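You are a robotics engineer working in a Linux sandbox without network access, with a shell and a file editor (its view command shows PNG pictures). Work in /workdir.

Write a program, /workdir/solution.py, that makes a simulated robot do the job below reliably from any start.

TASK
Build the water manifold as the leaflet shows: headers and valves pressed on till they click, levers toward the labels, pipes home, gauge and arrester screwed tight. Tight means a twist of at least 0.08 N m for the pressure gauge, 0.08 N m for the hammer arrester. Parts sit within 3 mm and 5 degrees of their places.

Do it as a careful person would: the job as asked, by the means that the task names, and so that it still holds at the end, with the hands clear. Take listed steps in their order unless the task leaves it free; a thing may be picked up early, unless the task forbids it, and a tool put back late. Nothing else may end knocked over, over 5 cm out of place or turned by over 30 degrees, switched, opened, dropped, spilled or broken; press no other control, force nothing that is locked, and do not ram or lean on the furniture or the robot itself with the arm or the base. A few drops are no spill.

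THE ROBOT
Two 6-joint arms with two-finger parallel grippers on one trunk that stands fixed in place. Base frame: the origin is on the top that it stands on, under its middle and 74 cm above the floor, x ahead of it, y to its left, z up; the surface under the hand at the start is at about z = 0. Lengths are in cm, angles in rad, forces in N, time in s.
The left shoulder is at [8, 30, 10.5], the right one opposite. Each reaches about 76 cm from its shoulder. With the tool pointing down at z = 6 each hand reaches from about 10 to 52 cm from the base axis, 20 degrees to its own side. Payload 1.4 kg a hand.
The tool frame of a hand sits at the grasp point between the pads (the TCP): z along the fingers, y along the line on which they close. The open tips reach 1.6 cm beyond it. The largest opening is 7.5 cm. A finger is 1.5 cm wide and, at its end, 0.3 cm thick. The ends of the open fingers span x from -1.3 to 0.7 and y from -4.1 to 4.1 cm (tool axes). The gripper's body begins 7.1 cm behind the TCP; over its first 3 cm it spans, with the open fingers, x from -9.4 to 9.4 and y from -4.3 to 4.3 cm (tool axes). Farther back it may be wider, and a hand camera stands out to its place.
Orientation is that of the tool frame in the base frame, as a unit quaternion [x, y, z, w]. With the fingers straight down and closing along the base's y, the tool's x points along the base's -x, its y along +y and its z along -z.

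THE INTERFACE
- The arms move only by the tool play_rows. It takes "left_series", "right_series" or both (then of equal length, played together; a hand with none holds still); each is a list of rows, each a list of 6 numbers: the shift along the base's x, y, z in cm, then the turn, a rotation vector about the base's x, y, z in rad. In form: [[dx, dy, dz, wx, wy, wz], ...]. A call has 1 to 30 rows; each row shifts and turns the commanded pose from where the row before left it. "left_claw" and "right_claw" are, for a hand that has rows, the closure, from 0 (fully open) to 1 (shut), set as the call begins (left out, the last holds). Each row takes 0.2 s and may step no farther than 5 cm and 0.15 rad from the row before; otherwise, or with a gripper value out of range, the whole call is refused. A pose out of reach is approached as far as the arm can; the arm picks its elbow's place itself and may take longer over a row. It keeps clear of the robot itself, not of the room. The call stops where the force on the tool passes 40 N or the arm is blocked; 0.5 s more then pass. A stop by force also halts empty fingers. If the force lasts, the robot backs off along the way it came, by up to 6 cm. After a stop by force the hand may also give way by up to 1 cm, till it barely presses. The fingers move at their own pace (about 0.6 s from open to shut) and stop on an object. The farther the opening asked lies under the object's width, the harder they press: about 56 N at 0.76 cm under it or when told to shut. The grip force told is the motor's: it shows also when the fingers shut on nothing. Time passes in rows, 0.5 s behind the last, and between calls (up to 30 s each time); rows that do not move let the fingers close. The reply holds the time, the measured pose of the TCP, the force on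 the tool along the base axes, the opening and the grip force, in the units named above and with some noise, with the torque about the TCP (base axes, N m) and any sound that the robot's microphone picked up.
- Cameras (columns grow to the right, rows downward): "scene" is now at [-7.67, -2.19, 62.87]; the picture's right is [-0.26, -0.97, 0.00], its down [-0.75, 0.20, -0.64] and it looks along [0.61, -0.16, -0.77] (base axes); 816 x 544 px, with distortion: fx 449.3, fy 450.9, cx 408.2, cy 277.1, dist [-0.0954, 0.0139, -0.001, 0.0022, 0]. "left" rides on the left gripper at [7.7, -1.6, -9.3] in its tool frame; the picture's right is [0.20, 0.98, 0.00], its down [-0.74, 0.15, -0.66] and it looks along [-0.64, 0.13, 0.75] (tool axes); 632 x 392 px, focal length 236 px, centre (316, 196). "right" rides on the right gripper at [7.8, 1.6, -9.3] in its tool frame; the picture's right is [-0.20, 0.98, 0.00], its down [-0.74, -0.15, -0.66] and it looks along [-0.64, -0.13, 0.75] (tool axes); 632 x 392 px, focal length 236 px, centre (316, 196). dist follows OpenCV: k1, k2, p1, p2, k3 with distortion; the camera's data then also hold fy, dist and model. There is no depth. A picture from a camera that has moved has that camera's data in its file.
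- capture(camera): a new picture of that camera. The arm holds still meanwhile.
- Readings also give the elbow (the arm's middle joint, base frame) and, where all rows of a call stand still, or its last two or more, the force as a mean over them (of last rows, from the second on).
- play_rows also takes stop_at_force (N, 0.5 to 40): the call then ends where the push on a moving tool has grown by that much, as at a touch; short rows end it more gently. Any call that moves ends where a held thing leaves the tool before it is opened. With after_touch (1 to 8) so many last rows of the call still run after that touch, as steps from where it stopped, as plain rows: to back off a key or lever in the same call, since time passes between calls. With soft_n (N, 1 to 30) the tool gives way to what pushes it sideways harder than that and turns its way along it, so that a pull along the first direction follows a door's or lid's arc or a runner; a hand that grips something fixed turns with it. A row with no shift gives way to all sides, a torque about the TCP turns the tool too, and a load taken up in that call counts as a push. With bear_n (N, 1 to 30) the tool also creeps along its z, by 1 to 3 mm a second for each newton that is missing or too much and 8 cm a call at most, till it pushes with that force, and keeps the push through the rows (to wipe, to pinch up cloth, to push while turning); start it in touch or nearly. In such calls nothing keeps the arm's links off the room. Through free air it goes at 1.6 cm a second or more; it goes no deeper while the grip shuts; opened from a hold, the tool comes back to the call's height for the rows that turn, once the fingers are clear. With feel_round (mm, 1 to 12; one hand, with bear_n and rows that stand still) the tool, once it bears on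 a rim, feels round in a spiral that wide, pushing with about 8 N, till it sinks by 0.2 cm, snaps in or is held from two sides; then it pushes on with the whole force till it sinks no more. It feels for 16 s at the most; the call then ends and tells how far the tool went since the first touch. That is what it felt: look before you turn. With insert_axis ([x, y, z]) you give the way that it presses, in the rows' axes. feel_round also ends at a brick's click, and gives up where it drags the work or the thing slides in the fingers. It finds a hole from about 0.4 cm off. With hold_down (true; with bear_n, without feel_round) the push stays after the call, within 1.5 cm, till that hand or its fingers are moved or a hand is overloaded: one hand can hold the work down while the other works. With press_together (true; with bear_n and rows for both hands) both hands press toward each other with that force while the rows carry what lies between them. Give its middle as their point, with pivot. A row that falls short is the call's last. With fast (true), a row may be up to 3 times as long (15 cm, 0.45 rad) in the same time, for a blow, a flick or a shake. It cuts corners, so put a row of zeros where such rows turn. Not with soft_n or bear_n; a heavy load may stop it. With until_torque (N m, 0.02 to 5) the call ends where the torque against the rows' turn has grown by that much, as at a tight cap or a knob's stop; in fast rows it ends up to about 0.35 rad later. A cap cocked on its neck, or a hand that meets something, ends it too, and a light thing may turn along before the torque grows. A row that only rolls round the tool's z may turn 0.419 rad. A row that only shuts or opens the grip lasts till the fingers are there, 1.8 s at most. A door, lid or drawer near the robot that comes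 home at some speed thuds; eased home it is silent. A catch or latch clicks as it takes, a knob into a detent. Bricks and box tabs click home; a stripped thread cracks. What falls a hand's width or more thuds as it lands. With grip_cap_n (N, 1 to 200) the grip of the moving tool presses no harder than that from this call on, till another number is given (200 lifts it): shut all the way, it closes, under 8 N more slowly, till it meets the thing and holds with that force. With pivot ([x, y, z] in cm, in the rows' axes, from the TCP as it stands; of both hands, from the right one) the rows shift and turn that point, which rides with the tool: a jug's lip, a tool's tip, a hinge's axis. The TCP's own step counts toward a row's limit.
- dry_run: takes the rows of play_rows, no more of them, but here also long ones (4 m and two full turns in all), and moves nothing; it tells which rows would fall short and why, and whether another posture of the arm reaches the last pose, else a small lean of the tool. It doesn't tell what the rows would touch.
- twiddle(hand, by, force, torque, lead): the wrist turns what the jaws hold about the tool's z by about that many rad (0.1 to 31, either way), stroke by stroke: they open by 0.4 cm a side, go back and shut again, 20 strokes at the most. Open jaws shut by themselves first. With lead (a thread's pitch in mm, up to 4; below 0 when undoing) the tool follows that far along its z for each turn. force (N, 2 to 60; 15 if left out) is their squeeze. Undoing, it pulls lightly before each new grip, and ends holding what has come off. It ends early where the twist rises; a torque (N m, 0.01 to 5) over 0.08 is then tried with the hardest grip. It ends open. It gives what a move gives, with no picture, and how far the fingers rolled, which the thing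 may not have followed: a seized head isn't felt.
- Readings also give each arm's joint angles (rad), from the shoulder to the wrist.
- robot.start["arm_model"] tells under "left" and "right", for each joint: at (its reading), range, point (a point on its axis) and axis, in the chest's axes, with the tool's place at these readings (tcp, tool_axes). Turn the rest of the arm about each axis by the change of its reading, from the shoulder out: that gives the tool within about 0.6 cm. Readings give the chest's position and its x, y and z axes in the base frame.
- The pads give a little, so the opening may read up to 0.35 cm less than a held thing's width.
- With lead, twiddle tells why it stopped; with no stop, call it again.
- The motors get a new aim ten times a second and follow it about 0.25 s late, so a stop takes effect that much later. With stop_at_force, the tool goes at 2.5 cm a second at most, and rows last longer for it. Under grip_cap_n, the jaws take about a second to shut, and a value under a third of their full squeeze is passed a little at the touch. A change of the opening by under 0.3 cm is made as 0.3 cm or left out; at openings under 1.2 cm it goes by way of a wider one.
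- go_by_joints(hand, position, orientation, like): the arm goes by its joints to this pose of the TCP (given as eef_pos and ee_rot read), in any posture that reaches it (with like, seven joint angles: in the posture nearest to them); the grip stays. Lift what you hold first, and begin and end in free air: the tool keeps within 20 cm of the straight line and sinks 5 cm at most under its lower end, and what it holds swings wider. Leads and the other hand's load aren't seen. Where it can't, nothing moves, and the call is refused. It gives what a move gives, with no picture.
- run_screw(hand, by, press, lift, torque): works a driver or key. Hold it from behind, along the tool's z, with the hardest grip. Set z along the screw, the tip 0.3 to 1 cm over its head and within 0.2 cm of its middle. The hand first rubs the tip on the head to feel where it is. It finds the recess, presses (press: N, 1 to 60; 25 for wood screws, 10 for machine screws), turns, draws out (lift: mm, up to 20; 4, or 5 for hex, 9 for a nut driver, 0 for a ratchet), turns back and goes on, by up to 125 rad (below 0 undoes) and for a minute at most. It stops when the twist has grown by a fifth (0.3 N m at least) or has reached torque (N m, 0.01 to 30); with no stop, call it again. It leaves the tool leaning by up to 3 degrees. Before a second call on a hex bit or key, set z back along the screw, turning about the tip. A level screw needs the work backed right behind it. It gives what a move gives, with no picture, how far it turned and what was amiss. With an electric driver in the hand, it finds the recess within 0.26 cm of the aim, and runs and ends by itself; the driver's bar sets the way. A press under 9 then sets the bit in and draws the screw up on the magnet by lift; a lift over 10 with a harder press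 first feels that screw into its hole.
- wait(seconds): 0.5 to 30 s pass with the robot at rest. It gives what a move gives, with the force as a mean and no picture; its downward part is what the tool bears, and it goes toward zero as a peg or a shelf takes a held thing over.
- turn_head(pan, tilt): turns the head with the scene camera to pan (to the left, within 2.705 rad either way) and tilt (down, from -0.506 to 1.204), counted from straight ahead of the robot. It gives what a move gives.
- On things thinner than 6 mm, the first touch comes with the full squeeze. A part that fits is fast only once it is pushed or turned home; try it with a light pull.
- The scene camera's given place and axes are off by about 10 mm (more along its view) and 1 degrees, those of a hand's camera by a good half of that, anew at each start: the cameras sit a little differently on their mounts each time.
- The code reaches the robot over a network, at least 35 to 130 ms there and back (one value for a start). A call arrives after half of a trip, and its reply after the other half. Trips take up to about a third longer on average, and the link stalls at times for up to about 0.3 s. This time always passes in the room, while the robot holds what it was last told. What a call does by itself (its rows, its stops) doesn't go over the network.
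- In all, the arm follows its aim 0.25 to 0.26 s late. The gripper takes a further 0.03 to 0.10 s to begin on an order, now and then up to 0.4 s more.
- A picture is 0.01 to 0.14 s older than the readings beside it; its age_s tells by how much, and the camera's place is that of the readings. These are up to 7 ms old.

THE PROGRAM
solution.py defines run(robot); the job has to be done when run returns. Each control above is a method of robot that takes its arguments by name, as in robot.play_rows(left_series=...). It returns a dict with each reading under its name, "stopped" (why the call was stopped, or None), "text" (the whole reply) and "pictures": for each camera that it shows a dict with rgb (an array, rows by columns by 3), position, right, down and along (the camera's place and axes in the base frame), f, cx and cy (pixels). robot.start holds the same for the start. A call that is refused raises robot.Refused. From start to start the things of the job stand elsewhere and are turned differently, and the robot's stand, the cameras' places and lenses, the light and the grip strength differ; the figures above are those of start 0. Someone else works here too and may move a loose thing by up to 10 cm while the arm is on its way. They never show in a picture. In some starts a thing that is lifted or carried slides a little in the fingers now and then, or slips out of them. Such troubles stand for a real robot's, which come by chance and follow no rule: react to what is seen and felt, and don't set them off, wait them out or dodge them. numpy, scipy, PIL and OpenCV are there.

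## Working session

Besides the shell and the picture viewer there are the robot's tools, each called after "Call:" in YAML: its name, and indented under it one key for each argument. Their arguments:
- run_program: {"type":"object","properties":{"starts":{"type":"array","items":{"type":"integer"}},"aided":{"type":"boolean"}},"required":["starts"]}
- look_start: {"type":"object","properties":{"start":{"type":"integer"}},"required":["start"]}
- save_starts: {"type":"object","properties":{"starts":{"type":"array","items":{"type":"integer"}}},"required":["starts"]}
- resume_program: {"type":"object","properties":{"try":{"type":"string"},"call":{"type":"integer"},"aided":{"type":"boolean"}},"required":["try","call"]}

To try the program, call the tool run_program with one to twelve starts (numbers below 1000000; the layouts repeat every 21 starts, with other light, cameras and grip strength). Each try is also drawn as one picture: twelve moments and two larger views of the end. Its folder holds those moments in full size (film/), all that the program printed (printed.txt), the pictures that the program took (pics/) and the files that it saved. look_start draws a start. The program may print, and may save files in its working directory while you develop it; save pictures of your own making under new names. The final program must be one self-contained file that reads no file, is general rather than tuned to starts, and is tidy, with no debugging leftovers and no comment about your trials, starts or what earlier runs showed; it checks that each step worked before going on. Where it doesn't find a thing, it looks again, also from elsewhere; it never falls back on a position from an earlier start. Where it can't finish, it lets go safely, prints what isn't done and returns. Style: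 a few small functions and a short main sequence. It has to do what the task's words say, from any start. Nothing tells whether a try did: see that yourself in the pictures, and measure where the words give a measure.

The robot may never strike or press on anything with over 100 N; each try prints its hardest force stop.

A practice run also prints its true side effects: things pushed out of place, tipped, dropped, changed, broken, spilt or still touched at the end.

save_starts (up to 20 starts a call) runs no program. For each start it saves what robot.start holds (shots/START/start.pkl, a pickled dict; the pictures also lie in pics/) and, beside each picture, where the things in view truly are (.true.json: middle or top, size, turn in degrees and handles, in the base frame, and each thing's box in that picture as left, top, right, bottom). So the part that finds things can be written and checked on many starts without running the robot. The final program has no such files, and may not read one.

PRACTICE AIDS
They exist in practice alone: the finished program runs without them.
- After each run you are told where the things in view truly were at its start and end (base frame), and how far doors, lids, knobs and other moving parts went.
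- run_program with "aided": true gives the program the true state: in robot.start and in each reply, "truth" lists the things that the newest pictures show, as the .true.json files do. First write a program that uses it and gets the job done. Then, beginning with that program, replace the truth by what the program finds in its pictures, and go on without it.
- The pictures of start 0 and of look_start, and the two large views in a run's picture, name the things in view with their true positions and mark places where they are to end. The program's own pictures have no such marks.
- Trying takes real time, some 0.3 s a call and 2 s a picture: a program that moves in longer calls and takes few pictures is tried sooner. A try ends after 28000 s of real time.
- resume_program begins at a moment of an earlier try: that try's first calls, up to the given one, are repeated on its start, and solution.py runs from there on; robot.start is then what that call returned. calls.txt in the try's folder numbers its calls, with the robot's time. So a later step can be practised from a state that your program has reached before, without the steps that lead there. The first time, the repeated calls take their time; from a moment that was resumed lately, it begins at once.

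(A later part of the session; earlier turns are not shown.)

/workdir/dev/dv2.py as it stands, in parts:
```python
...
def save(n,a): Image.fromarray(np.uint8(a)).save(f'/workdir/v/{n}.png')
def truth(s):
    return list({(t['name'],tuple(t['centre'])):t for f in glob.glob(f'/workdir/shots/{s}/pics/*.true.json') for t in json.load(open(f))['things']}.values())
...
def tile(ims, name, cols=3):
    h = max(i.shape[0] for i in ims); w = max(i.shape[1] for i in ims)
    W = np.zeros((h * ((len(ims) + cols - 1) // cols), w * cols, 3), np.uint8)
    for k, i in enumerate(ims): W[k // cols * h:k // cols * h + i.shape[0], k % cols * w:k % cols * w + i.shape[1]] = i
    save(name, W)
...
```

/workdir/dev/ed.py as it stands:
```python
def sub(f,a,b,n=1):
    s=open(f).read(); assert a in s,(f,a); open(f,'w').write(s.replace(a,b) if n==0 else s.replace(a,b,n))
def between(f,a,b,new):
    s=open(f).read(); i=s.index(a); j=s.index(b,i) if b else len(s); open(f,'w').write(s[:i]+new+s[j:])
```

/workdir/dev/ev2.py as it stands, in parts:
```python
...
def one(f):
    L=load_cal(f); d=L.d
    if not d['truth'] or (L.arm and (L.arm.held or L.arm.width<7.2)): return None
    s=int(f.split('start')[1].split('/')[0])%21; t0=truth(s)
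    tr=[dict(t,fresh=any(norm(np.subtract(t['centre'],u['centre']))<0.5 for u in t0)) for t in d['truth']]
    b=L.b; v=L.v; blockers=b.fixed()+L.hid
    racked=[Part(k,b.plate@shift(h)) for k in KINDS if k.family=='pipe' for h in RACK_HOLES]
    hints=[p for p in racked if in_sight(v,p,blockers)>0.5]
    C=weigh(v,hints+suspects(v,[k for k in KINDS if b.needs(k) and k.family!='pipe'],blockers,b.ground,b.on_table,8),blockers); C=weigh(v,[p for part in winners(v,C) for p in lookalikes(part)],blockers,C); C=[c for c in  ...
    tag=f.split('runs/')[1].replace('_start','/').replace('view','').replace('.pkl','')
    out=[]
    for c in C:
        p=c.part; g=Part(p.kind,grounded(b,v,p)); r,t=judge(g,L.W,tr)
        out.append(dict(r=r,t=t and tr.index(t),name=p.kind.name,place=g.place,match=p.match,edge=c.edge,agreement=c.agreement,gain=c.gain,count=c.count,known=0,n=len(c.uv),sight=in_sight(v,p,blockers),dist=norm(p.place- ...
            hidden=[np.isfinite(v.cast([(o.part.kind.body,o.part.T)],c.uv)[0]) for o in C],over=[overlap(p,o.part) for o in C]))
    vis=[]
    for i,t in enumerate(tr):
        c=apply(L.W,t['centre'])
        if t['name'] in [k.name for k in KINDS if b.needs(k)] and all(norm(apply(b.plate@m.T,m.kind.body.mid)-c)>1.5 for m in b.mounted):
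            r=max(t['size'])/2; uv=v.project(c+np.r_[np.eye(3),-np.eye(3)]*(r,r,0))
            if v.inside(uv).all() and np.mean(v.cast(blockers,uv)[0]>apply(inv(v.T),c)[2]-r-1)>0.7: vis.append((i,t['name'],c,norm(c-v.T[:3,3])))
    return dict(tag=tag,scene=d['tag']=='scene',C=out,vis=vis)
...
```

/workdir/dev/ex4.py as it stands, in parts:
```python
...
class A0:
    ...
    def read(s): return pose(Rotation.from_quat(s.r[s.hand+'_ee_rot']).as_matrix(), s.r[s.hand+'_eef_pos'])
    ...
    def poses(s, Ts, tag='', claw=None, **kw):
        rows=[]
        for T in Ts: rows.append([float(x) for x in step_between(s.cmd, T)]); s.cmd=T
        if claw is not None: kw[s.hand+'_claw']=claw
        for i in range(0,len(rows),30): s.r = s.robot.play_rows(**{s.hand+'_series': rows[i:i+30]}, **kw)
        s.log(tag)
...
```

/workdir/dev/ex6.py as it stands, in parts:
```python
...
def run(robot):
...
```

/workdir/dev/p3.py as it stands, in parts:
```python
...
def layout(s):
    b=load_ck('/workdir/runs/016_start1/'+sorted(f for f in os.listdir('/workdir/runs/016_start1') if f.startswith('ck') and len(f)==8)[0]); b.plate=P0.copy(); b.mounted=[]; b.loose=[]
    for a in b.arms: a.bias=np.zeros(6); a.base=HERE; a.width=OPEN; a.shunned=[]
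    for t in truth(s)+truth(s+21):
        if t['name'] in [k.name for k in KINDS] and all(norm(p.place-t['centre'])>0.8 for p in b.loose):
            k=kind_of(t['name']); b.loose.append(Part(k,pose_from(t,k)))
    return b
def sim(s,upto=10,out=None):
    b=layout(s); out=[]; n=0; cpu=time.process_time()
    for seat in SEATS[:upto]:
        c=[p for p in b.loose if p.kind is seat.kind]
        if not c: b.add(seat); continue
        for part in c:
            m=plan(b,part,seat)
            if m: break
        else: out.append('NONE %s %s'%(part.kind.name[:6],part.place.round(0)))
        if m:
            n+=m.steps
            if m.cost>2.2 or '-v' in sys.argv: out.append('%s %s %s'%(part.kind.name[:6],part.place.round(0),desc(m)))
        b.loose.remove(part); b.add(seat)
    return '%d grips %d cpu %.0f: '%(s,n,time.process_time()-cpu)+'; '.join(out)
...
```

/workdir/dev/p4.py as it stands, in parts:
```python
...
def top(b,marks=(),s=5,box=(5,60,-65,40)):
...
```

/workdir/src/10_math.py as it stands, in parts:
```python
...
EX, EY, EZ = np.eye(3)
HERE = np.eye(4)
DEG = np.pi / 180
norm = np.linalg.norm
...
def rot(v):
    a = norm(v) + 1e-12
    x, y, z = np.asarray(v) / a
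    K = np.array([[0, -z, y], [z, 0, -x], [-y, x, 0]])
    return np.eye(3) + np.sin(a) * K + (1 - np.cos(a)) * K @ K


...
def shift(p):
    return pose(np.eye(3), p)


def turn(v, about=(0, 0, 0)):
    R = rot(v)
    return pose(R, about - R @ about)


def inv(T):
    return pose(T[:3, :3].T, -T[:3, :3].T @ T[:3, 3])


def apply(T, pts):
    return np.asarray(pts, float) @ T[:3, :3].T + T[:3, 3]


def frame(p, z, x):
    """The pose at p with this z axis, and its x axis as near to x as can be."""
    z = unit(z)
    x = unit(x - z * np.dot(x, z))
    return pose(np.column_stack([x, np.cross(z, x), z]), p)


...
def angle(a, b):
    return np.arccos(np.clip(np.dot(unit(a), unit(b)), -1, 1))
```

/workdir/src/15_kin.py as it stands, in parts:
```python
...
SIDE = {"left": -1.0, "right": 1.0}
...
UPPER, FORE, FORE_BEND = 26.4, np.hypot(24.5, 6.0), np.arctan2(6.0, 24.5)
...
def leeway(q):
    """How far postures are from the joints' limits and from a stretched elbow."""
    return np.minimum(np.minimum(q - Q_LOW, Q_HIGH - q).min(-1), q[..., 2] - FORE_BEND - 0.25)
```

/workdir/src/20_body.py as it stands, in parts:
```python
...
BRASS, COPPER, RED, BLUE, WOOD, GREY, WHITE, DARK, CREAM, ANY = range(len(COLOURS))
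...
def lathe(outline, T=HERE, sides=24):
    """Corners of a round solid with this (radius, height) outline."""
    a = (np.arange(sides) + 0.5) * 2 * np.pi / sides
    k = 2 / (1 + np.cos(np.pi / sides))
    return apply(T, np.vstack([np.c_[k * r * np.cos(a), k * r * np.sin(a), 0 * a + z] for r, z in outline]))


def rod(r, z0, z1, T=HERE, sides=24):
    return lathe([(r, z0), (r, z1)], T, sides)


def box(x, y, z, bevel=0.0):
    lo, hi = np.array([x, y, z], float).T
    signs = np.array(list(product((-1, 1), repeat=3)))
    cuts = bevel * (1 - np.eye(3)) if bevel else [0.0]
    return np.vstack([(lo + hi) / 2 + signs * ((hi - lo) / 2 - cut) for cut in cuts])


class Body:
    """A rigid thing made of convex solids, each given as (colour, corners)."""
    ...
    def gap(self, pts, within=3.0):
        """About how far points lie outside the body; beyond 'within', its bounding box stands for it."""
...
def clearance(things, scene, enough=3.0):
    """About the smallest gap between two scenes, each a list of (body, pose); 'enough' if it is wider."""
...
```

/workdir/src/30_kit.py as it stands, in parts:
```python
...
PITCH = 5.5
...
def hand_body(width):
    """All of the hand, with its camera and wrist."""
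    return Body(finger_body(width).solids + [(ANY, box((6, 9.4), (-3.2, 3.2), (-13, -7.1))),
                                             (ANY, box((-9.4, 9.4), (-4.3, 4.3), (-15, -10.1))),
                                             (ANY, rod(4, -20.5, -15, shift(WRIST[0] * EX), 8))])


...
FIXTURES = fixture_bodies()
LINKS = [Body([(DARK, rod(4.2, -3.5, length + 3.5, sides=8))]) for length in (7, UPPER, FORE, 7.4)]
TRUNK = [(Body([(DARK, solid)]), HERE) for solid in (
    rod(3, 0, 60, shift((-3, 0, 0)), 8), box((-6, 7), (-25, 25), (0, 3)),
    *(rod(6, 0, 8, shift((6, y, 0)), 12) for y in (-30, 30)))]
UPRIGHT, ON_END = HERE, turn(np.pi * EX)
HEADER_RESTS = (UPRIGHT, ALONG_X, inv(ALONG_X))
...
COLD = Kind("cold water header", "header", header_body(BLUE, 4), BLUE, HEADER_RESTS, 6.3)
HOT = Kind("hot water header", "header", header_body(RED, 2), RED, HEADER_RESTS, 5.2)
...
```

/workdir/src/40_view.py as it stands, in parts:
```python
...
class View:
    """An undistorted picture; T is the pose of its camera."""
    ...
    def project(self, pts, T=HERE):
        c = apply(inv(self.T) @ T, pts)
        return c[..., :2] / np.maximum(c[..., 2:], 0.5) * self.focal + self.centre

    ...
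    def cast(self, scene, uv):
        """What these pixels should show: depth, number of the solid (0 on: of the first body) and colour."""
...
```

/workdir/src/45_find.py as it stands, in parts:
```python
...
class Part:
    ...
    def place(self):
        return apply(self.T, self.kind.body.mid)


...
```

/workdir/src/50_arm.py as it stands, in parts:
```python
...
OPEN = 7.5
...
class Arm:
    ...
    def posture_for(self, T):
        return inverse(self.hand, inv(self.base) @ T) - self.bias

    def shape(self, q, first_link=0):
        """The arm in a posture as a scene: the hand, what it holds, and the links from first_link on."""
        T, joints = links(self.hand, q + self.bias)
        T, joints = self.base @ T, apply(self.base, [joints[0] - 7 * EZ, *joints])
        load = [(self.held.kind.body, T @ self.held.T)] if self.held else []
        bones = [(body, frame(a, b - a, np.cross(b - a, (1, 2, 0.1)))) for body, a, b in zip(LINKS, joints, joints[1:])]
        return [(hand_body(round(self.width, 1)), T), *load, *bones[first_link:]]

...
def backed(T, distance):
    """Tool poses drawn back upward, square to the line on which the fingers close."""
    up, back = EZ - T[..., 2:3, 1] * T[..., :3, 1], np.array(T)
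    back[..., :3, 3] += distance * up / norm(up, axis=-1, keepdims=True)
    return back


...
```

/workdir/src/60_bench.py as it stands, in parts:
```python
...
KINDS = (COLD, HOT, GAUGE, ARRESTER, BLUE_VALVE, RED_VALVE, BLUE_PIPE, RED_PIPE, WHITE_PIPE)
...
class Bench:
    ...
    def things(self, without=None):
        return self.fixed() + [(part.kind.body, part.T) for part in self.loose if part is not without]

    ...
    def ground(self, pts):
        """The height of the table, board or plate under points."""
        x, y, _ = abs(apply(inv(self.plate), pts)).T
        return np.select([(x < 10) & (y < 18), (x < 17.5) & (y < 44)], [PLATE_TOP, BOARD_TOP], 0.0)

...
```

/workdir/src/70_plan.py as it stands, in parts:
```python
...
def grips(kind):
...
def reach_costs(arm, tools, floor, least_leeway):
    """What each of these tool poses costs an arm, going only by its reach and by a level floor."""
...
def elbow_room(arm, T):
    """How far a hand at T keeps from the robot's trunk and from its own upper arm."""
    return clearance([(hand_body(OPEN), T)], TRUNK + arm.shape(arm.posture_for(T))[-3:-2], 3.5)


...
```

View /workdir/v/a.png

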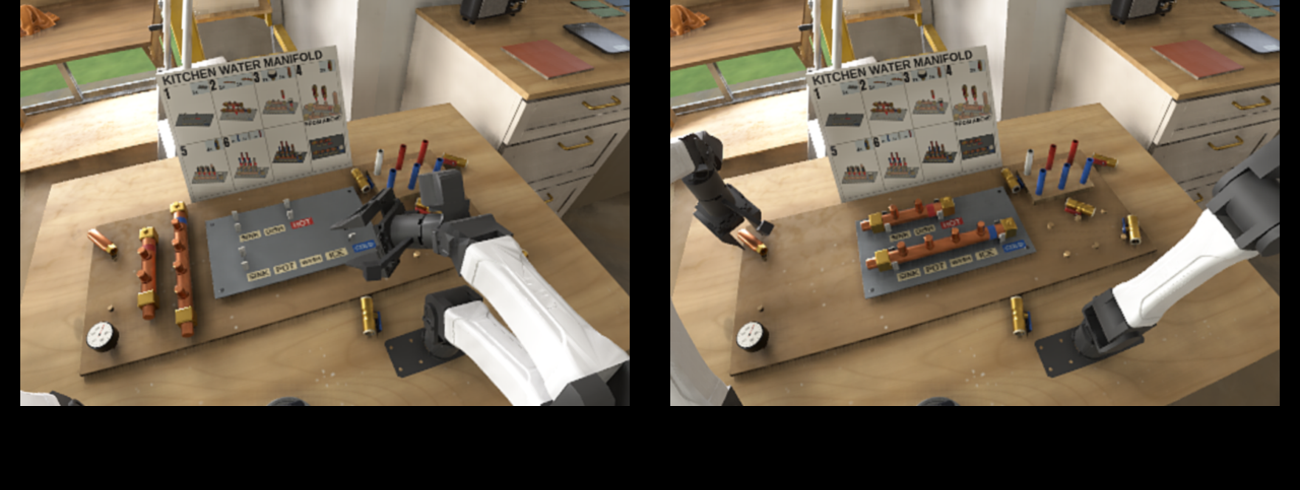

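```bash
cd /workdir; cat dev/ed.py dev/p4.py; python3 - <<'E'
exec(open('dev/ed.py').read())
sub('src/30_kit.py','''(ANY, box((-9.4, 9.4), (-4.3, 4.3), (-15, -10.1))),''','''(ANY, box((-8.5, 9.4), (-3.2, 3.2), (-15, -11))),''')
sub('src/30_kit.py','''LINKS = [Body([(DARK, rod(4.2, -3.5, length + 3.5, sides=8))]) for length in (7, UPPER, FORE, 7.4)]
TRUNK = [(Body([(DARK, solid)]), HERE) for solid in (
    rod(3, 0, 60, shift((-3, 0, 0)), 8), box((-6, 7), (-25, 25), (0, 3)),
    *(rod(6, 0, 8, shift((6, y, 0)), 12) for y in (-30, 30)))]''','''LINKS = [Body([(DARK, rod(4.2, -3.5, length + 3.5, sides=8))]) for length in (7, UPPER, FORE, 7.4)]
UPPER_ARM = Body([(DARK, rod(2.8, 0, UPPER, sides=12)), (DARK, lathe([(2, -3.9), (3.9, -1.4), (3.9, 1.4), (2, 3.9)], sides=12))])
TRUNK = [(Body([(DARK, solid)]), HERE) for solid in (
    rod(3, 0, 60, shift((-3, 0, 0)), 8), box((-6, 6), (-25, 25), (0, 3)), box((2.4, 9.6), (-40, 40), (0, 1)),
    *(rod(4, 0, 8, shift((6, y, 0)), 12) for y in (-30, 30)))]''')
sub('src/70_plan.py','''TRUNK + arm.shape(arm.posture_for(T))[-3:-2], 3.5)''','''TRUNK + [(UPPER_ARM, arm.shape(arm.posture_for(T))[-3][1])], 3.5)''')
E
time python3 dev/p3.py
```

```text
def sub(f,a,b,n=1):
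    s=open(f).read(); assert a in s,(f,a); open(f,'w').write(s.replace(a,b) if n==0 else s.replace(a,b,n))
def between(f,a,b,new):
    s=open(f).read(); i=s.index(a); j=s.index(b,i) if b else len(s); open(f,'w').write(s[:i]+new+s[j:])
exec(open('/workdir/dev/p3.py').read().rsplit("if __name__",1)[0])
def top(b,marks=(),s=5,box=(5,60,-65,40)):
    x0,x1,y0,y1=box; im=np.full(((x1-x0)*s,(y1-y0)*s,3),255,np.uint8)
    px=lambda P:np.int32(np.c_[(y1-P[:,1])*s,(x1-P[:,0])*s])
    items=[(c,apply(T,p)) for body,T in b.things()[1:]+TRUNK[1:] for c,p in body.solids]
    for k,(c,P) in sorted(enumerate(items),key=lambda i:i[1][1][:,2].max()):
        col=(215,190,150) if k==0 else (200,200,200) if c==WHITE else PAL[c]
        cv2.fillConvexPoly(im,cv2.convexHull(px(P)),tuple(int(v) for v in col))
    for m in marks: cv2.circle(im,tuple(px(m[None])[0].tolist()),4*s,(255,0,255),1)
    return im
def why(s):
    b=layout(s); out=[]; marks=[]; im=b.loose[:]
    for seat in SEATS[:10]:
        c=[p for p in b.loose if p.kind is seat.kind]
        if not c: b.add(seat); continue
        for part in c:
            m=plan(b,part,seat)
            if m: break
        else:
            marks.append(part.place); G=grips(part.kind); tools=part.T@np.array([g.T for g in G]); r=[]
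            for arm in b.arms:
                c=reach_costs(arm,tools,apply(part.T,part.kind.body.verts)[:,2].min(),0.07); ok=np.nonzero(np.isfinite(c))[0]
                o=[k for k in ok if opening(b,arm,part,part.T,G[k])[0]]
                r.append('%d/%d/%d'%(len(ok),len(o),sum(elbow_room(arm,tools[k])>0 for k in o)))
            out.append('%s%s %s'%(part.kind.name[:3],part.place[:2].round(0),' '.join(r)))
        b.loose.remove(part); b.add(seat)
    b.loose=im; b.mounted=[]
    return s,out,top(b,marks,4)
if __name__=='__main__':
    ims=[]
    with Pool(2) as P:
        for s,o,im in P.imap(why,range(21)): print(s,'; '.join(o)); cv2.putText(im,str(s),(3,15),0,0.5,(0,0,0)); ims.append(im)
    tile(ims,'a',3)
0 grips 18 cpu 13: NONE red le [ 34. -41.   2.]
1 grips 19 cpu 15: NONE red le [ 47. -58.   1.]; NONE blue l [ 47. -31.   2.]
2 grips 20 cpu 12: NONE red le [ 46. -52.   2.]
3 grips 19 cpu 17: NONE blue l [ 24. -44.   2.]; NONE blue l [ 29. -47.   2.]
4 grips 19 cpu 9: NONE red le [ 54. -52.   2.]
5 grips 11 cpu 7: NONE hot wa [32. 22.  2.]; NONE red le [ 36. -37.   2.]; NONE red le [ 44. -55.   1.]; NONE blue l [ 31. -56.   1.]
6 grips 12 cpu 10: NONE red le [ 52. -35.   2.]; NONE blue l [ 36. -33.   2.]; NONE blue l [ 26. -56.   1.]; NONE blue l [ 16. -17.   1.]
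7 grips 12 cpu 8: NONE red le [ 51. -56.   1.]; NONE blue l [ 50. -20.   2.]; NONE blue l [ 18. -50.   1.]; NONE blue l [ 22. -37.   2.]
8 grips 17 cpu 8: NONE red le [ 35. -40.   2.]; NONE blue l [ 37. -34.   2.]
9 grips 13 cpu 8: NONE red le [ 38. -53.   2.]; NONE red le [ 53. -51.   2.]; blue l [ 18. -15.   2.] left steps 2 h[-0.5 -0.1  4.9] w5.4/5.4 tilt 31->60 to [30. 20.  1.] up1 cost 3.4; NONE blue l [ 36. -34.   2.]; NONE blue l [ 18. -25.   1.]
10 grips 12 cpu 10: NONE red le [ 52. -50.   2.]; NONE blue l [ 18. -51.   1.]; NONE blue l [ 15. -34.   1.]
11 grips 14 cpu 12: NONE red le [ 54. -44.   2.]; NONE blue l [ 50. -22.   2.]; NONE blue l [ 28. -48.   2.]
12 grips 14 cpu 10: NONE hot wa [38. 33.  2.]; pressu [27. 24.  3.] right steps 1 h[0.  0.  3.5] w7.0/7.0 tilt 40->40 to [ 33. -24.   5.] up1 cost 2.5; NONE red le [ 52. -38.   2.]; blue l [ 20. -14.   2.] left steps 2 h[-0.5 -0.1  4.9] w5.4/5.4 tilt 30->60 to [30. 20.  1.] up1 cost 2.8; NONE blue l [ 34. -32.   2.]
13 grips 10 cpu 10: NONE red le [ 38. -55.   2.]; NONE blue l [ 34. -34.   2.]; NONE blue l [ 14. -33.   1.]; NONE blue l [ 19. -56.   1.]
14 grips 17 cpu 9: hot wa [32. 29.  2.] left steps 2 h[ 0.  -0.   4.6] w3.6/3.6 tilt 40->50 to [33. 20.  1.] up1 cost 3.1; NONE red le [ 31. -51.   2.]; NONE blue l [ 50. -25.   2.]
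15 grips 20 cpu 11: hot wa [40. 22.  2.] right steps 2 h[ 0.  -0.   4.6] w3.6/3.6 tilt 40->50 to [23. -7.  1.] up1 cost 3.9; NONE red le [ 35. -42.   2.]; blue l [ 22. -28.   2.] right steps 3 h[-0.5 -0.1  4.9] w4.4/5.4 tilt 11->10 to [ 22. -25.   2.] up0 cost 3.2
16 grips 8 cpu 11: NONE red le [ 45. -57.   2.]; NONE red le [ 34. -55.   1.]; NONE blue l [ 34. -31.   2.]; NONE blue l [ 17. -18.   1.]; NONE blue l [ 16. -30.   2.]
17 grips 15 cpu 7: NONE red le [ 38. -51.   2.]; NONE red le [ 44. -52.   2.]
18 grips 16 cpu 10: NONE red le [ 48. -56.   1.]; NONE red le [ 35. -48.   2.]; NONE blue l [ 37. -34.   2.]
19 grips 15 cpu 14: NONE red le [ 53. -40.   2.]; NONE blue l [ 34. -32.   2.]; NONE blue l [ 20. -56.   1.]
20 grips 21 cpu 9: 
real	1m55.584s
user	3m42.173s
sys	0m0.868s
```

```bash
cd /workdir; time python3 dev/p4.py
```

```text
0 red[ 34. -41.] 0/0/0 32/0/0
1 red[ 47. -58.] 0/0/0 0/0/0; blu[ 47. -31.] 0/0/0 8/0/0
2 red[ 46. -52.] 0/0/0 6/0/0
3 blu[ 24. -44.] 0/0/0 29/0/0; blu[ 29. -47.] 0/0/0 18/0/0
4 red[ 54. -52.] 0/0/0 3/0/0
5 hot[32. 22.] 33/14/14 2/0/0; red[ 36. -37.] 0/0/0 30/0/0; red[ 44. -55.] 0/0/0 6/0/0; blu[ 31. -56.] 0/0/0 10/0/0
6 red[ 52. -35.] 0/0/0 25/0/0; blu[ 36. -33.] 0/0/0 30/0/0; blu[ 26. -56.] 0/0/0 12/0/0; blu[ 16. -17.] 5/0/0 25/0/0
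7 red[ 51. -56.] 0/0/0 4/0/0; blu[ 50. -20.] 0/0/0 6/0/0; blu[ 18. -50.] 0/0/0 16/0/0; blu[ 22. -37.] 0/0/0 21/0/0
8 red[ 35. -40.] 0/0/0 10/0/0; blu[ 37. -34.] 0/0/0 32/0/0
9 red[ 38. -53.] 0/0/0 9/0/0; red[ 53. -51.] 0/0/0 2/0/0; blu[ 36. -34.] 0/0/0 15/0/0; blu[ 18. -25.] 2/0/0 26/0/0
10 red[ 52. -50.] 0/0/0 1/0/0; blu[ 18. -51.] 0/0/0 14/0/0; blu[ 15. -34.] 0/0/0 26/20/0
11 red[ 54. -44.] 0/0/0 0/0/0; blu[ 50. -22.] 0/0/0 6/0/0; blu[ 28. -48.] 0/0/0 28/0/0
12 hot[38. 33.] 24/16/16 0/0/0; red[ 52. -38.] 0/0/0 25/0/0; blu[ 34. -32.] 0/0/0 26/0/0
13 red[ 38. -55.] 0/0/0 36/0/0; blu[ 34. -34.] 0/0/0 31/0/0; blu[ 14. -33.] 0/0/0 25/20/0; blu[ 19. -56.] 0/0/0 12/0/0
14 red[ 31. -51.] 0/0/0 17/0/0; blu[ 50. -25.] 0/0/0 6/0/0
15 red[ 35. -42.] 0/0/0 24/2/2
16 red[ 45. -57.] 0/0/0 28/0/0; red[ 34. -55.] 0/0/0 9/0/0; blu[ 34. -31.] 0/0/0 11/0/0; blu[ 17. -18.] 6/0/0 17/0/0; blu[ 16. -30.] 1/0/0 37/19/0
17 red[ 38. -51.] 0/0/0 13/0/0; red[ 44. -52.] 0/0/0 8/0/0
18 red[ 48. -56.] 0/0/0 5/0/0; red[ 35. -48.] 0/0/0 32/0/0; blu[ 37. -34.] 0/0/0 32/0/0
19 red[ 53. -40.] 0/0/0 28/0/0; blu[ 34. -32.] 0/0/0 17/0/0; blu[ 20. -56.] 0/0/0 25/0/0
20 
real	2m3.667s
user	3m58.281s
sys	0m0.967s
```

```bash
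cd /workdir; cat > dev/p5.py <<'E'
exec(open('/workdir/dev/p3.py').read().rsplit("if __name__",1)[0])
for s,xy in ((3,(24,-44)),(9,(18,-25)),(7,(22,-37))):
    b=layout(s); part=min(b.loose,key=lambda p:norm(p.place[:2]-xy)); arm=b.arms[1]
    print(part.T.round(2), 'low',apply(part.T,part.kind.body.verts)[:,2].min(), [t for t in truth(s) if norm(np.array(t['centre'])-part.place)<.5][:1])
    G=grips(part.kind); tools=part.T@np.array([g.T for g in G])
    c=reach_costs(arm,tools,apply(part.T,part.kind.body.verts)[:,2].min(),0.07); ob=b.things(part)
    for k in np.nonzero(np.isfinite(c))[0][::4]:
        g=G[k]; hands=[(hand_body(round(g.width+1,1)),backed(tools[k],h)) for h in (0,2,4)]
        print(g.middle,g.width,'floor %.2f self %.2f other %.2f'%(clearance(hands[:1],ob[:2],1),clearance(hands,[(part.kind.body,part.T)],1),clearance(hands,ob[2:],1)), 'tilt %.0f'%(angle(tools[k][:3,2],-EZ)/DEG))
E
python3 dev/p5.py
```

```text
[[  0.57   0.15   0.81  21.35]
 [ -0.78  -0.21   0.59 -46.31]
 [  0.26  -0.97   0.     2.14]
 [  0.     0.     0.     1.  ]] low 0.9181509068475158 [{'name': 'blue lever valve', 'centre': [23.8, -43.9, 2.0], 'size': [2.4, 3.4, 6.8], 'yaw': 126.0, 'tilt': 90, 'foot_top_z': [0.4, 3.5]}]
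(-0.53, -0.1, 3.6) 3.42 floor 0.02 self 0.46 other 0.09 tilt 21
(-0.53, -0.1, 3.6) 3.42 floor 0.11 self 0.46 other -0.03 tilt 21
(-0.53, -0.1, 3.6) 3.42 floor 0.02 self 0.46 other -0.05 tilt 21
(-0.53, -0.1, 3.6) 3.42 floor 0.11 self 0.45 other -0.18 tilt 21
(-0.53, -0.1, 4.9) 3.42 floor 0.18 self 0.46 other -0.18 tilt 5
(-0.53, -0.1, 4.9) 3.42 floor 0.12 self 0.44 other -0.20 tilt 40
(-0.53, -0.1, 4.9) 3.42 floor 0.21 self 0.46 other -0.21 tilt 5
(-0.53, -0.1, 4.9) 3.42 floor 0.11 self 0.44 other -0.68 tilt 40
[[  0.96   0.26   0.1   17.96]
 [ -0.1   -0.03   0.99 -28.34]
 [  0.26  -0.97   0.     1.44]
 [  0.     0.     0.     1.  ]] low 0.2181509068475158 [{'name': 'blue lever valve', 'centre': [17.8, -24.9, 1.3], 'size': [2.4, 3.4, 6.8], 'yaw': 174.0, 'tilt': 90, 'foot_top_z': [-0.3, 2.9]}]
(-0.53, -0.1, 3.6) 3.42 floor -0.11 self 0.46 other 1.00 tilt 5
(-0.53, -0.1, 3.6) 3.42 floor -0.20 self 0.44 other 0.93 tilt 40
(-0.53, -0.1, 3.6) 3.42 floor -0.11 self 0.46 other 0.19 tilt 5
(-0.53, -0.1, 3.6) 3.42 floor -0.20 self 0.44 other -0.60 tilt 40
(-0.53, -0.1, 4.9) 3.42 floor -0.22 self 0.45 other 0.33 tilt 30
(-0.53, -0.1, 4.9) 3.42 floor -0.22 self 0.45 other -0.18 tilt 11
(-0.53, -0.1, 4.9) 3.42 floor -0.22 self 0.46 other -0.34 tilt 30
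[[  0.82   0.22  -0.53  24.54]
 [  0.51   0.14   0.85 -39.21]
 [  0.26  -0.97   0.     2.14]
 [  0.     0.     0.     1.  ]] low 0.9181509068475158 [{'name': 'blue lever valve', 'centre': [22.3, -36.6, 2.0], 'size': [2.4, 3.4, 6.8], 'yaw': -149.0, 'tilt': 90, 'foot_top_z': [0.4, 3.5]}]
(-0.53, -0.1, 3.6) 3.42 floor -0.03 self 0.46 other -0.02 tilt 30
(-0.53, -0.1, 3.6) 3.42 floor 0.15 self 0.46 other -0.08 tilt 11
(-0.53, -0.1, 3.6) 3.42 floor 0.10 self 0.45 other -0.15 tilt 30
(-0.53, -0.1, 4.9) 3.42 floor 0.10 self 0.45 other -0.23 tilt 11
(-0.53, -0.1, 4.9) 3.42 floor 0.10 self 0.45 other -0.29 tilt 30
(-0.53, -0.1, 4.9) 3.42 floor 0.12 self 0.44 other -0.26 tilt 40
```

```bash
cd /workdir; cp src/70_plan.py dev/old70.py; cat > src/70_plan.py <<'E'
# ---------------------------------------------------------------- choosing grips

LIFT, PLAY = 4.0, 0.3  # how far above a grip the hand starts; the least play between an open finger and a part
SPINS = np.array([turn(k * 30 * DEG * EZ) for k in range(12)])


class Relief:
    """A scene as seen from above: at each level, how far each cell is from anything that reaches higher."""
    CORNER, CELL, SIZE = np.array([-8, -76, -0.15], np.float32), np.float32([0.2, 0.2, 0.15]), np.array([380, 680, 150])

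    def __init__(self, scene):
        self.heights = np.zeros(self.SIZE[:2], np.float32)
        for body, T in scene:
            corners = self.cells(apply(T, body.verts))
            patch = tuple(slice(lo, hi + 1) for lo, hi in zip(corners.min(0)[:2], corners.max(0)[:2]))
            xy = self.CORNER[:2] + self.CELL[:2] * (np.moveaxis(np.mgrid[patch], 0, -1).reshape(-1, 2) + 0.5)
            eye = np.r_[xy.mean(0), 3000]
            far, _ = body.cast(apply(inv(T), eye), (np.c_[xy, 0 * xy[:, 0]] - eye) / 3000 @ T[:3, :3])
            self.heights[patch] = np.maximum(self.heights[patch], (3000 - far).reshape(self.heights[patch].shape))
        levels = self.CORNER[2] + self.CELL[2] * (np.arange(self.SIZE[2]) + 0.2)
        self.free = np.stack([np.float16(np.minimum(cv2.distanceTransform(np.uint8(self.heights < z), cv2.DIST_L2, 5), 50))
                              for z in levels], -1)

    def cells(self, pts):
        return np.clip((np.float32(pts) - self.CORNER) / self.CELL, 0, self.SIZE - 1).astype(np.int32)

    def room(self, pts):
        """How far these points could move sideways before meeting something."""
        return (self.free[tuple(np.moveaxis(self.cells(pts), -1, 0))] - 0.5) * self.CELL[0]


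def handles(kind):
    """Where a kind may be gripped: middle, closing line, width, cost, and whether it can be fitted by that grip."""
    def line(bearing):
        return rot(bearing * DEG * EZ)[:, 0]

    if kind.family == "header":
        outlets, middle = (4, -8.6) if kind is COLD else (2, -3.2)
        along = np.arange(0, 1 - PITCH * outlets, -PITCH / 2)
        return [*(((0, y, 1.6), EX, 2.8, 0.15 * abs(y - middle), abs(y - middle) < 3.5) for y in along),
                *(((0, y, 1.6), EZ, 2.8, 0.5 + 0.15 * abs(y - middle), False) for y in along[1::2]),
                *(((0, y, 4.6), EY, 1.56, 0.5 + 0.15 * abs(y - middle), False) for y in along[::2])]
    if kind.family == "valve":
        return [((0, 0, 5.4), EY, 2.32, 0, True), ((0, 0, 3.4), EZ, 6.8, 2.5, False),
                *(((0, 0, 5.4), line(b), 2.32, 0.5, False) for b in (60, 120)),
                *(((0, 0, z), line(b), 2.32, cost, False) for z, cost in ((0.7, 1.5), (1.5, 0.8)) for b in (13, 50, 90, 130, 167)),
                *(((-0.53, -0.01 * b, z), line(b), 3.42, cost + abs(b) / 20 - 0.5, False) for b in (-25, -10, 10, 25)
                  for z, cost in ((3.0, 0.4), (3.9, 0), (4.9, 0), (5.9, 0.8)))]
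    return {"gauge": [((0, 0, 3.5), EY, 5.0, 0, True), ((0, 0, 0.65), EY, 1.95, 0.6, False), ((0, 1.5, 3.5), EZ, 2.2, 1, False)],
            "arrester": [((0, 0, z), EY, 2.48, cost, z > 4) for z, cost in ((3.2, 0.4), (4.8, 0), (6.6, 0.1))],
            "pipe": [((0, 0, z), EY, 1.6, cost, z > 5) for z, cost in ((4, 0.2), (5.6, 0), (7.4, 0.1))]}[kind.family]


@lru_cache(None)
def hand_points(width):
    """Points on a hand's edges, closest together at the tips, and the room that each wants beyond what the tips do."""
    pts = np.vstack([hand_body(width).verts, hand_body(width).wire])
    kept = []
    for p in pts:
        if not kept or norm(np.array(kept) - p, axis=1).min() > 0.28 + 0.16 * (1.6 - p[2]) + 0.3 * (len(kept) > 60):
            kept.append(p)
    return np.float32(kept)


@dataclass
class Grip:
    """A way to hold a part: the tool's pose in the part's frame, and the handle's middle and width."""
    T: np.ndarray
    middle: tuple
    width: float
    cost: float
    fits: bool
E
python3 - <<'E'
exec(open('/workdir/dev/dv2.py').read())
t=time.time(); p=hand_points(4.0); print(len(p),time.time()-t, np.histogram(p[:,2],[-25,-15,-10,-6,-3,-1,0,1,2])[0], len(hand_body(4.0).wire))
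E
```

```text
126 0.03284049034118652 [ 5 31 37 22  9  8  6  8] 1060
```

```bash
cd /workdir; python3 - <<'E'
exec(open('dev/ed.py').read())
between('src/70_plan.py','@lru_cache(None)\ndef hand_points',None,'''@lru_cache(None)
def hand_points(width):
    """Points all over a hand, closest together at the fingertips."""
    body = hand_body(round(width + 2 * PLAY, 2))
    grid = np.mgrid[-9:9.1:1.8, -5.4:5.5:1.8, -6.5:-15:-1.8].reshape(3, -1).T
    kept = [*body.verts[:48]]
    for p in np.vstack([body.verts, body.wire, grid[body.gap(grid) < 0]]):
        if norm(np.array(kept) - p, axis=1).min() > 0.8 - 0.12 * p[2]:
            kept.append(p)
    return np.float32(np.unique(kept, axis=0))


@dataclass
class Grip:
    """A way to hold a part: the tool's pose in the part's frame, and the handle's middle and width."""
    T: np.ndarray
    middle: tuple
    width: float
    cost: float
    fits: bool


@lru_cache(None)
def grips(kind):
    """All the grips on a kind, in one list for each width."""
    found = {}
    for (middle, line, width, cost, fits), flip, lean, (depth, extra) in product(
            handles(kind), (1, -1), range(-180, 180, 9), ((-0.4, 0), (0.3, 0.3), (0.7, 0.5), (1.05, 1.2))):
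        y = flip * line
        z = rot(lean * DEG * y) @ (EX if line is EZ else -EZ)
        T = frame(middle - depth * z, z, np.cross(y, z))
        if kind.body.gap(apply(T, hand_points(width)), 0.2).min() > 0.12:
            found.setdefault(width, []).append(Grip(T, middle, width, cost + extra, fits and abs(lean) <= 45))
    return list(found.values())


def placed(poses, pts):
    return pts @ np.float32(poses[:, :3, :3].transpose(0, 2, 1)) + np.float32(poses[:, None, :3, 3])


@lru_cache(999)
def handy_grips(kind, group, up):
    """Which grips of a group come from above and slide onto the part freely, when 'up' in its frame points up."""
    some, R = grips(kind)[group], inv(frame((0, 0, 0), up, np.array([0.3, 0.5, 0.1])))
    tools = R @ np.array([grip.T for grip in some])
    handy = np.nonzero((tools[:, 2, 2] < -np.cos(64 * DEG)) & (abs(tools[:, 2, 1]) < 0.6))[0]
    for height in (0.8, 1.7, 2.8, LIFT):
        pts = placed(inv(R) @ backed(tools[handy], height), hand_points(some[0].width))
        handy = handy[kind.body.gap(pts.reshape(-1, 3), 0.2).reshape(pts.shape[:2]).min(1) > 0.1]
    return handy


def same_poses(part):
    """The poses that a part can't be told apart in."""
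    flips = [HERE, turn(np.pi * EX, part.kind.body.mid)] if part.kind.family == "pipe" else [HERE]
    return [part.T @ flip @ spin for flip in flips for spin in (SPINS if part.kind.round else [HERE])]


def resting_places(bench, relief, part, count=200):
    """Poses, with their costs, in which a part may be put down for a new grip: on free and level spots."""
    spots = apply(bench.plate, [(x, y, 0) for x in (-13.7, -7, -1.5, 4, 10) for y in range(-40, 41, 5)])
    spots[:, 2] = bench.ground(spots)
    costs = 0.15 * np.maximum(8 - relief.room(spots + EZ), 0) + 0.01 * norm(spots - part.place, axis=1)
    costs += 0.02 * norm(spots - apply(bench.plate, (-12, -4, 0)), axis=1)
    body, found, used = part.kind.body, [], []
    for k in np.argsort(costs):
        if len(found) < count and sum(norm(spots[k] - spot) < 9 for spot in used) < 2:
            before = len(found)
            for R, spin in product((R for R in part.kind.rests if R is not ON_END), SPINS):
                T = shift(spots[k]) @ spin @ shift(-np.r_[apply(R, body.mid)[:2], apply(R, body.verts)[:, 2].min()]) @ R
                pts = apply(T, body.verts)
                level = all((bench.ground(pts + way) == spots[k, 2]).all() for way in (EX, -EX, EY, -EY))
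                if level and relief.room(pts * (1, 1, 0) + (spots[k, 2] + 0.3) * EZ).min() > 1.5:
                    found.append((T, costs[k] + 0.5 * (R is not UPRIGHT)))
            used += [spots[k]] * (len(found) > before)
    return found


def elbow_room(arm, postures, pts):
    """How far a hand's points keep from its own shoulder and upper arm."""
    yaw, pitch = SIDE[arm.hand] * postures[:, :1], postures[:, 1:2]
    ahead = np.cos(yaw) * EX + np.sin(yaw) * EY
    along = (np.sin(pitch) * ahead + np.cos(pitch) * EZ)[:, None]
    d = pts - (2 * ahead + (6, -30 * SIDE[arm.hand], 10.5))[:, None]
    t = np.clip((d * along).sum(2), 0, UPPER)
    return (norm(d - t[..., None] * along, axis=2) - np.interp(t, (1, 5), (3.9, 2.8))).min(1)


def grip_costs(arm, relief, tools, width, least_leeway):
    """What each of these tool poses costs an arm, and how much wider than the part the fingers may open there."""
    cost, slack = np.full(len(tools), np.inf), np.zeros(len(tools))
    at, above = arm.posture_for(tools), arm.posture_for(backed(tools, LIFT))
    spare = np.minimum(leeway(at), leeway(above) + 0.03)
    ok = np.nonzero((spare > least_leeway) & (tools[:, 2, 2] < -np.cos(64 * DEG)) & (abs(tools[:, 2, 1]) < 0.6))[0]
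    hand = hand_points(width)
    margin = np.clip(-0.08 * hand[:, 2], 0, 0.7)
    for some in (slice(None, None, 7), slice(None)):
        pts = placed(tools[ok], hand[some])
        room = (relief.room(pts - margin[some, None] * np.float32(EZ)) - margin[some]).min(1)
        ok, pts, room = ok[room > 0.1], pts[room > 0.1], room[room > 0.1]
    reach = norm(tools[ok, :2, 3] - (6, -30 * SIDE[arm.hand]), axis=1)
    cramp, near = np.zeros(len(ok)), reach < 25
    cramp[near] = np.maximum(3 - elbow_room(arm, at[ok][near], pts[near]), 0)
    slack[ok] = 2 * PLAY + np.clip(room - PLAY, 0, 1.4)
    cost[ok] = (5 * np.maximum(0.25 - spare[ok], 0) + np.maximum(reach - 50, 0) / 4 + 0.5 * cramp ** 2 + 99 * (cramp > 2.7)
                + 0.7 / np.minimum(room + PLAY, 2) + sum(np.maximum(2 - 4 * norm(above[ok] - q, axis=1), 0) for q in arm.shunned))
    cost += 0.6 * (np.arccos(np.clip(-tools[:, 2, 2], -1, 1)) / (45 * DEG)) ** 2 + 3 * tools[:, 2, 1] ** 2
    return np.where(cost < 99, cost, np.inf), slack


def plan(bench, part, seat, holder=None):
    """The first move of the best way to get a part to its seat, by as many as three grips; None if there is none.
    With a holder, the way begins with that arm's grip, and may end at a resting place if it has to."""
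    kind, relief = part.kind, Relief(bench.things(part)[1:] + TRUNK)
    starts, ends = [part.T] if holder else same_poses(part), same_poses(Part(kind, bench.plate @ seat.T))[:len(SPINS)]
    places = [(T, 0) for T in starts] + resting_places(bench, relief, part) + [(T, 0) for T in ends]
    number = np.arange(len(places))
    is_start, is_end = number < len(starts), number >= len(places) - len(ends)
    groups = [(arm, some, k) for arm in bench.arms for k, some in enumerate(grips(kind))]
    groups += [(holder, [replace(holder.grip, T=inv(holder.held.T))], None)] if holder else []
    ways, tables = [(arm, grip) for arm, some, _ in groups for grip in some], []
    for arm, some, k in groups:
        tools, table = np.array([grip.T for grip in some]), np.full((2, len(places), len(some)), np.inf, np.float32)
        for p, (T, extra) in enumerate(places):
            handy = [0] if k is None else handy_grips(kind, k, tuple(T[2, :3].round(2)))
            least = (0.07 if is_start[p] or is_end[p] else 0.15) / (2 if k is None else 1)
            table[:, p, handy] = grip_costs(arm, relief, T @ tools[handy], some[0].width, least)
            table[0, p] += extra / 2
        tables.append(table)
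    cost, slack = np.concatenate(tables, 2)
    cost += [grip.cost / 2 for _, grip in ways]
    cost[np.ix_(is_end, [not grip.fits for _, grip in ways])] = np.inf
    if holder:
        cost[0], cost[0, -1] = np.inf, 0
    moves = cheapest_moves(cost, is_start, np.where(is_end, 0, np.where(is_start | (not holder), np.inf, 50)))
    for a, g, b in moves:
        arm, grip = ways[g]
        width, release = np.minimum(grip.width + slack[[a, b], g], OPEN).tolist()
        return SimpleNamespace(arm=arm, grip=grip, start=places[a][0], goal=places[b][0], final=is_end[b], width=width,
                               release=release, cost=cost[a, g], steps=len(moves))


''' + open('dev/old70.py').read().split('    return None\n\n\n')[-1])
sub('src/30_kit.py','''UPPER_ARM = Body([(DARK, rod(2.8, 0, UPPER, sides=12)), (DARK, lathe([(2, -3.9), (3.9, -1.4), (3.9, 1.4), (2, 3.9)], sides=12))])\n''','')
E
tail -22 src/70_plan.py | head -5; python3 - <<'E'
exec(open('/workdir/dev/p3.py').read().rsplit("if __name__",1)[0])
print(len(hand_points(3.42)))
for k in KINDS[:5]+KINDS[6:7]:
    t=time.time(); print(k.name,[len(g) for g in grips(k)],time.time()-t)
b=layout(3)
t=time.time(); r=Relief(b.things()[1:]+TRUNK); print(time.time()-t)
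import cProfile
cProfile.run('print(sim(3))','/tmp/prof')
import pstats; pstats.Stats('/tmp/prof').sort_stats('tottime').print_stats(8)
E
```

```text
        width, release = np.minimum(grip.width + slack[[a, b], g], OPEN).tolist()
        return SimpleNamespace(arm=arm, grip=grip, start=places[a][0], goal=places[b][0], final=is_end[b], width=width,
                               release=release, cost=cost[a, g], steps=len(moves))


180
cold water header [1388, 598] 0.6634423732757568
hot water header [915, 298] 0.29344916343688965
pressure gauge [320, 140, 106] 0.20798993110656738
hammer arrester [946] 0.12970662117004395
blue lever valve [3120, 320, 5092] 1.0182349681854248
blue plastic pipe [950] 0.12089276313781738
0.626828670501709
3 grips 22 cpu 42: red le [ 47. -56.   2.] right steps 3 h[-0.5 -0.1  4.9] w4.1/5.0 tilt 5->9 to [ 22. -22.   2.] up0 cost 2.3; blue l [ 29. -47.   2.] right steps 2 h[-0.5 -0.2  5.9] w5.1/5.4 tilt 29->63 to [ 22. -10.   1.] up1 cost 2.7; blue l [ 24. -44.   2.] right steps 2 h[-0.5 -0.2  3.9] w4.3/4.7 tilt 37->54 to [ 23. -15.   1.] up1 cost 2.9
Tue Dec 29 16:07:34 2026    /tmp/prof

         6638306 function calls (6638279 primitive calls) in 42.157 seconds

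   Ordered by: internal time
   List reduced from 285 to 8 due to restriction <8>

   ncalls  tottime  percall  cumtime  percall filename:lineno(function)
    22042    7.742    0.000   14.060    0.001 /workdir/src/70_plan.py:27(room)
    19656    3.772    0.000    4.557    0.000 /workdir/src/15_kin.py:27(inverse)
   159198    3.598    0.000    3.598    0.000 {method 'reduce' of 'numpy.ufunc' objects}
    22362    3.521    0.000    6.014    0.000 /workdir/src/70_plan.py:24(cells)
    19872    3.222    0.000    3.234    0.000 /workdir/src/70_plan.py:90(placed)
     1500    2.534    0.002    2.534    0.002 {distanceTransform}
     9828    2.287    0.000   31.296    0.003 /workdir/src/70_plan.py:142(grip_costs)
```

```bash
cd /workdir; sed -i "s/if m.cost>2.2 or/if m.cost>3.2 or/" dev/p3.py; time python3 dev/p3.py
```

```text
0 grips 19 cpu 41: 
1 grips 22 cpu 41: 
2 grips 22 cpu 38: 
3 grips 22 cpu 39: 
4 grips 22 cpu 38: 
5 grips 19 cpu 37: NONE red le [ 36. -37.   2.]
6 grips 20 cpu 37: NONE red le [ 52. -35.   2.]; blue l [ 16. -17.   1.] right steps 2 h[-0.5 -0.2  4.9] w5.3/5.4 tilt 37->54 to [ 23. -15.   1.] up1 cost 4.1
7 grips 21 cpu 36: NONE red le [ 51. -56.   1.]
8 grips 21 cpu 38: 
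9 grips 20 cpu 39: NONE red le [ 53. -51.   2.]
10 grips 20 cpu 39: 
11 grips 22 cpu 38: red le [ 54. -44.   2.] right steps 3 h[0.  0.  3.4] w7.4/7.5 tilt 12->14 to [21.  7.  2.] up0 cost 3.7
12 grips 18 cpu 36: NONE hot wa [38. 33.  2.]
13 grips 21 cpu 35: blue l [ 14. -33.   1.] right steps 3 h[-0.5 -0.2  3.9] w5.4/5.4 tilt 29->29 to [ 22. -22.   2.] up0 cost 3.9
14 grips 21 cpu 37: 
15 grips 24 cpu 35: 
16 grips 21 cpu 37: blue l [ 16. -30.   2.] right steps 2 h[-0.5 -0.2  4.9] w4.0/5.4 tilt 29->54 to [22. -5.  1.] up1 cost 4.2
17 grips 21 cpu 34: 
18 grips 22 cpu 34: 
19 grips 23 cpu 34: 
20 grips 20 cpu 35: 
real	6m54.193s
user	12m51.744s
sys	0m10.617s
```

```bash
cd /workdir; cat > dev/p6.py <<'E'
exec(open('/workdir/dev/p4.py').read().rsplit("def why",1)[0])
ims=[];ph=[]
for s,xy in ((5,(36,-37)),(6,(52,-35)),(7,(51,-56)),(9,(53,-51)),(12,(38,33))):
    b=layout(s); part=min(b.loose,key=lambda p:norm(p.place[:2]-xy))
    ims.append(top(b,[part.place],10,(xy[0]-12,xy[0]+12,xy[1]-12,xy[1]+12)))
    v=View(pickle.load(open(f'/workdir/shots/{s}/start.pkl','rb'))['pictures']['scene']); u=v.project(part.place).astype(int)
    ph.append(cv2.resize(np.uint8(v.rgb[max(u[1]-50,0):u[1]+50,max(u[0]-50,0):u[0]+50]),(240,240),interpolation=cv2.INTER_CUBIC))
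    rel=Relief(b.things(part)[1:]+TRUNK); out=[]
    for arm in b.arms:
        for k,some in enumerate(grips(part.kind)):
            h=handy_grips(part.kind,k,tuple(part.T[2,:3].round(2))); tools=part.T@np.array([g.T for g in some])[h]
            q=arm.posture_for(tools); c,_=grip_costs(arm,rel,tools,some[0].width,0.07); room=rel.room(placed(tools,hand_points(some[0].width))).min(1)
            out.append('%d/%d/%d/%d'%(len(h),(leeway(q)>0.07).sum(),((leeway(q)>0.07)&(room>0)).sum(),np.isfinite(c).sum()))
    print(s,part.place,out)
tile(ims+ph,'a',5)
E
python3 dev/p6.py
```

```text
5 [ 35.9 -37.2   2. ] ['455/0/0/0', '112/0/0/0', '1376/5/0/0', '455/213/6/0', '112/40/2/0', '1376/1104/28/0']
6 [ 52.  -34.9   2.1] ['455/0/0/0', '112/0/0/0', '1376/0/0/0', '455/177/18/0', '112/28/1/0', '1376/843/0/0']
7 [ 51.4 -55.7   1.3] ['455/0/0/0', '112/0/0/0', '1376/0/0/0', '455/90/4/0', '112/1/0/0', '1376/273/0/0']
9 [ 53.3 -51.3   1.9] ['455/0/0/0', '112/0/0/0', '1376/0/0/0', '455/117/0/0', '112/48/3/0', '1376/239/4/0']
12 [38.1 32.6  2.4] ['86/73/69/67', '104/50/36/30', '86/0/0/0', '104/0/0/0']
```

View /workdir/v/a.png

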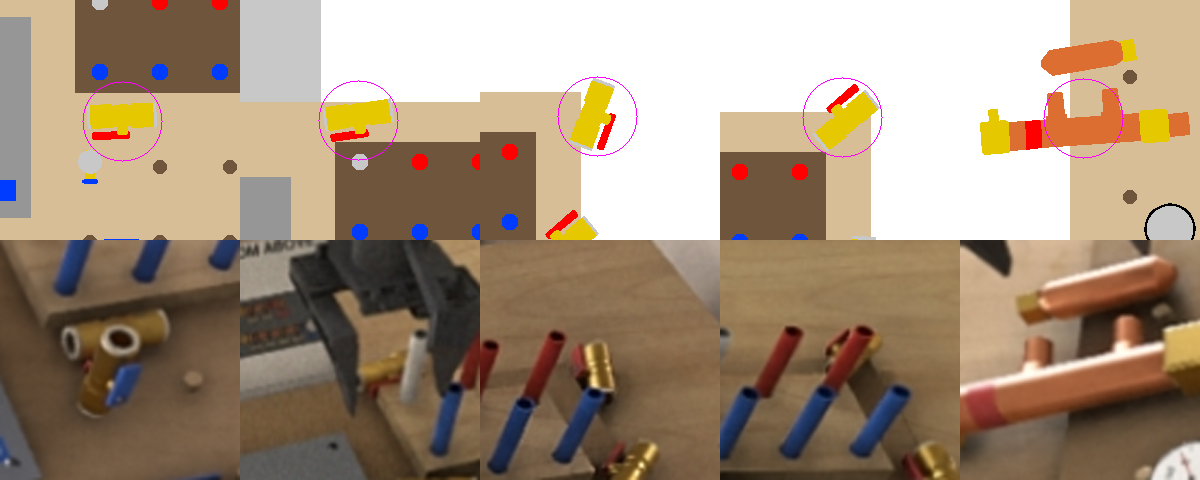

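```bash
cd /workdir; cat > dev/p7.py <<'E'
exec(open('/workdir/dev/p4.py').read().rsplit("def why",1)[0])
b=layout(12); part=[p for p in b.loose if p.kind is HOT][0]; rel=Relief(b.things(part)[1:]+TRUNK)
R=resting_places(b,rel,part); import collections
print(len(R),collections.Counter((tuple(apply(T,HOT.body.mid)[:2].round(0).tolist()),round(T[2,2])) for T,c in R))
for T,c in R[:400]:
  if T[2,2]>.9:
    o=[]
    for arm in b.arms:
        some=grips(HOT)[1]; h=handy_grips(HOT,1,tuple(T[2,:3].round(2))); tools=T@np.array([g.T for g in some])[h]
        c,_=grip_costs(arm,rel,tools,some[0].width,0.15); tl=np.arccos(-tools[np.isfinite(c),2,2])/DEG; o.append(tl.max().round() if len(tl) else 0)
    print(np.array(o),end='')
save('a',top(b,[],7))
E
python3 dev/p7.py
```

```text
11 Counter({((35.0, -15.0), 1): 2, ((35.0, -15.0), 0): 2, ((35.0, -10.0), 1): 2, ((35.0, -10.0), 0): 2, ((40.0, 20.0), 0): 2, ((40.0, 25.0), 0): 1})
[ 0. 54.][ 0. 54.][63. 63.][63. 63.]
```

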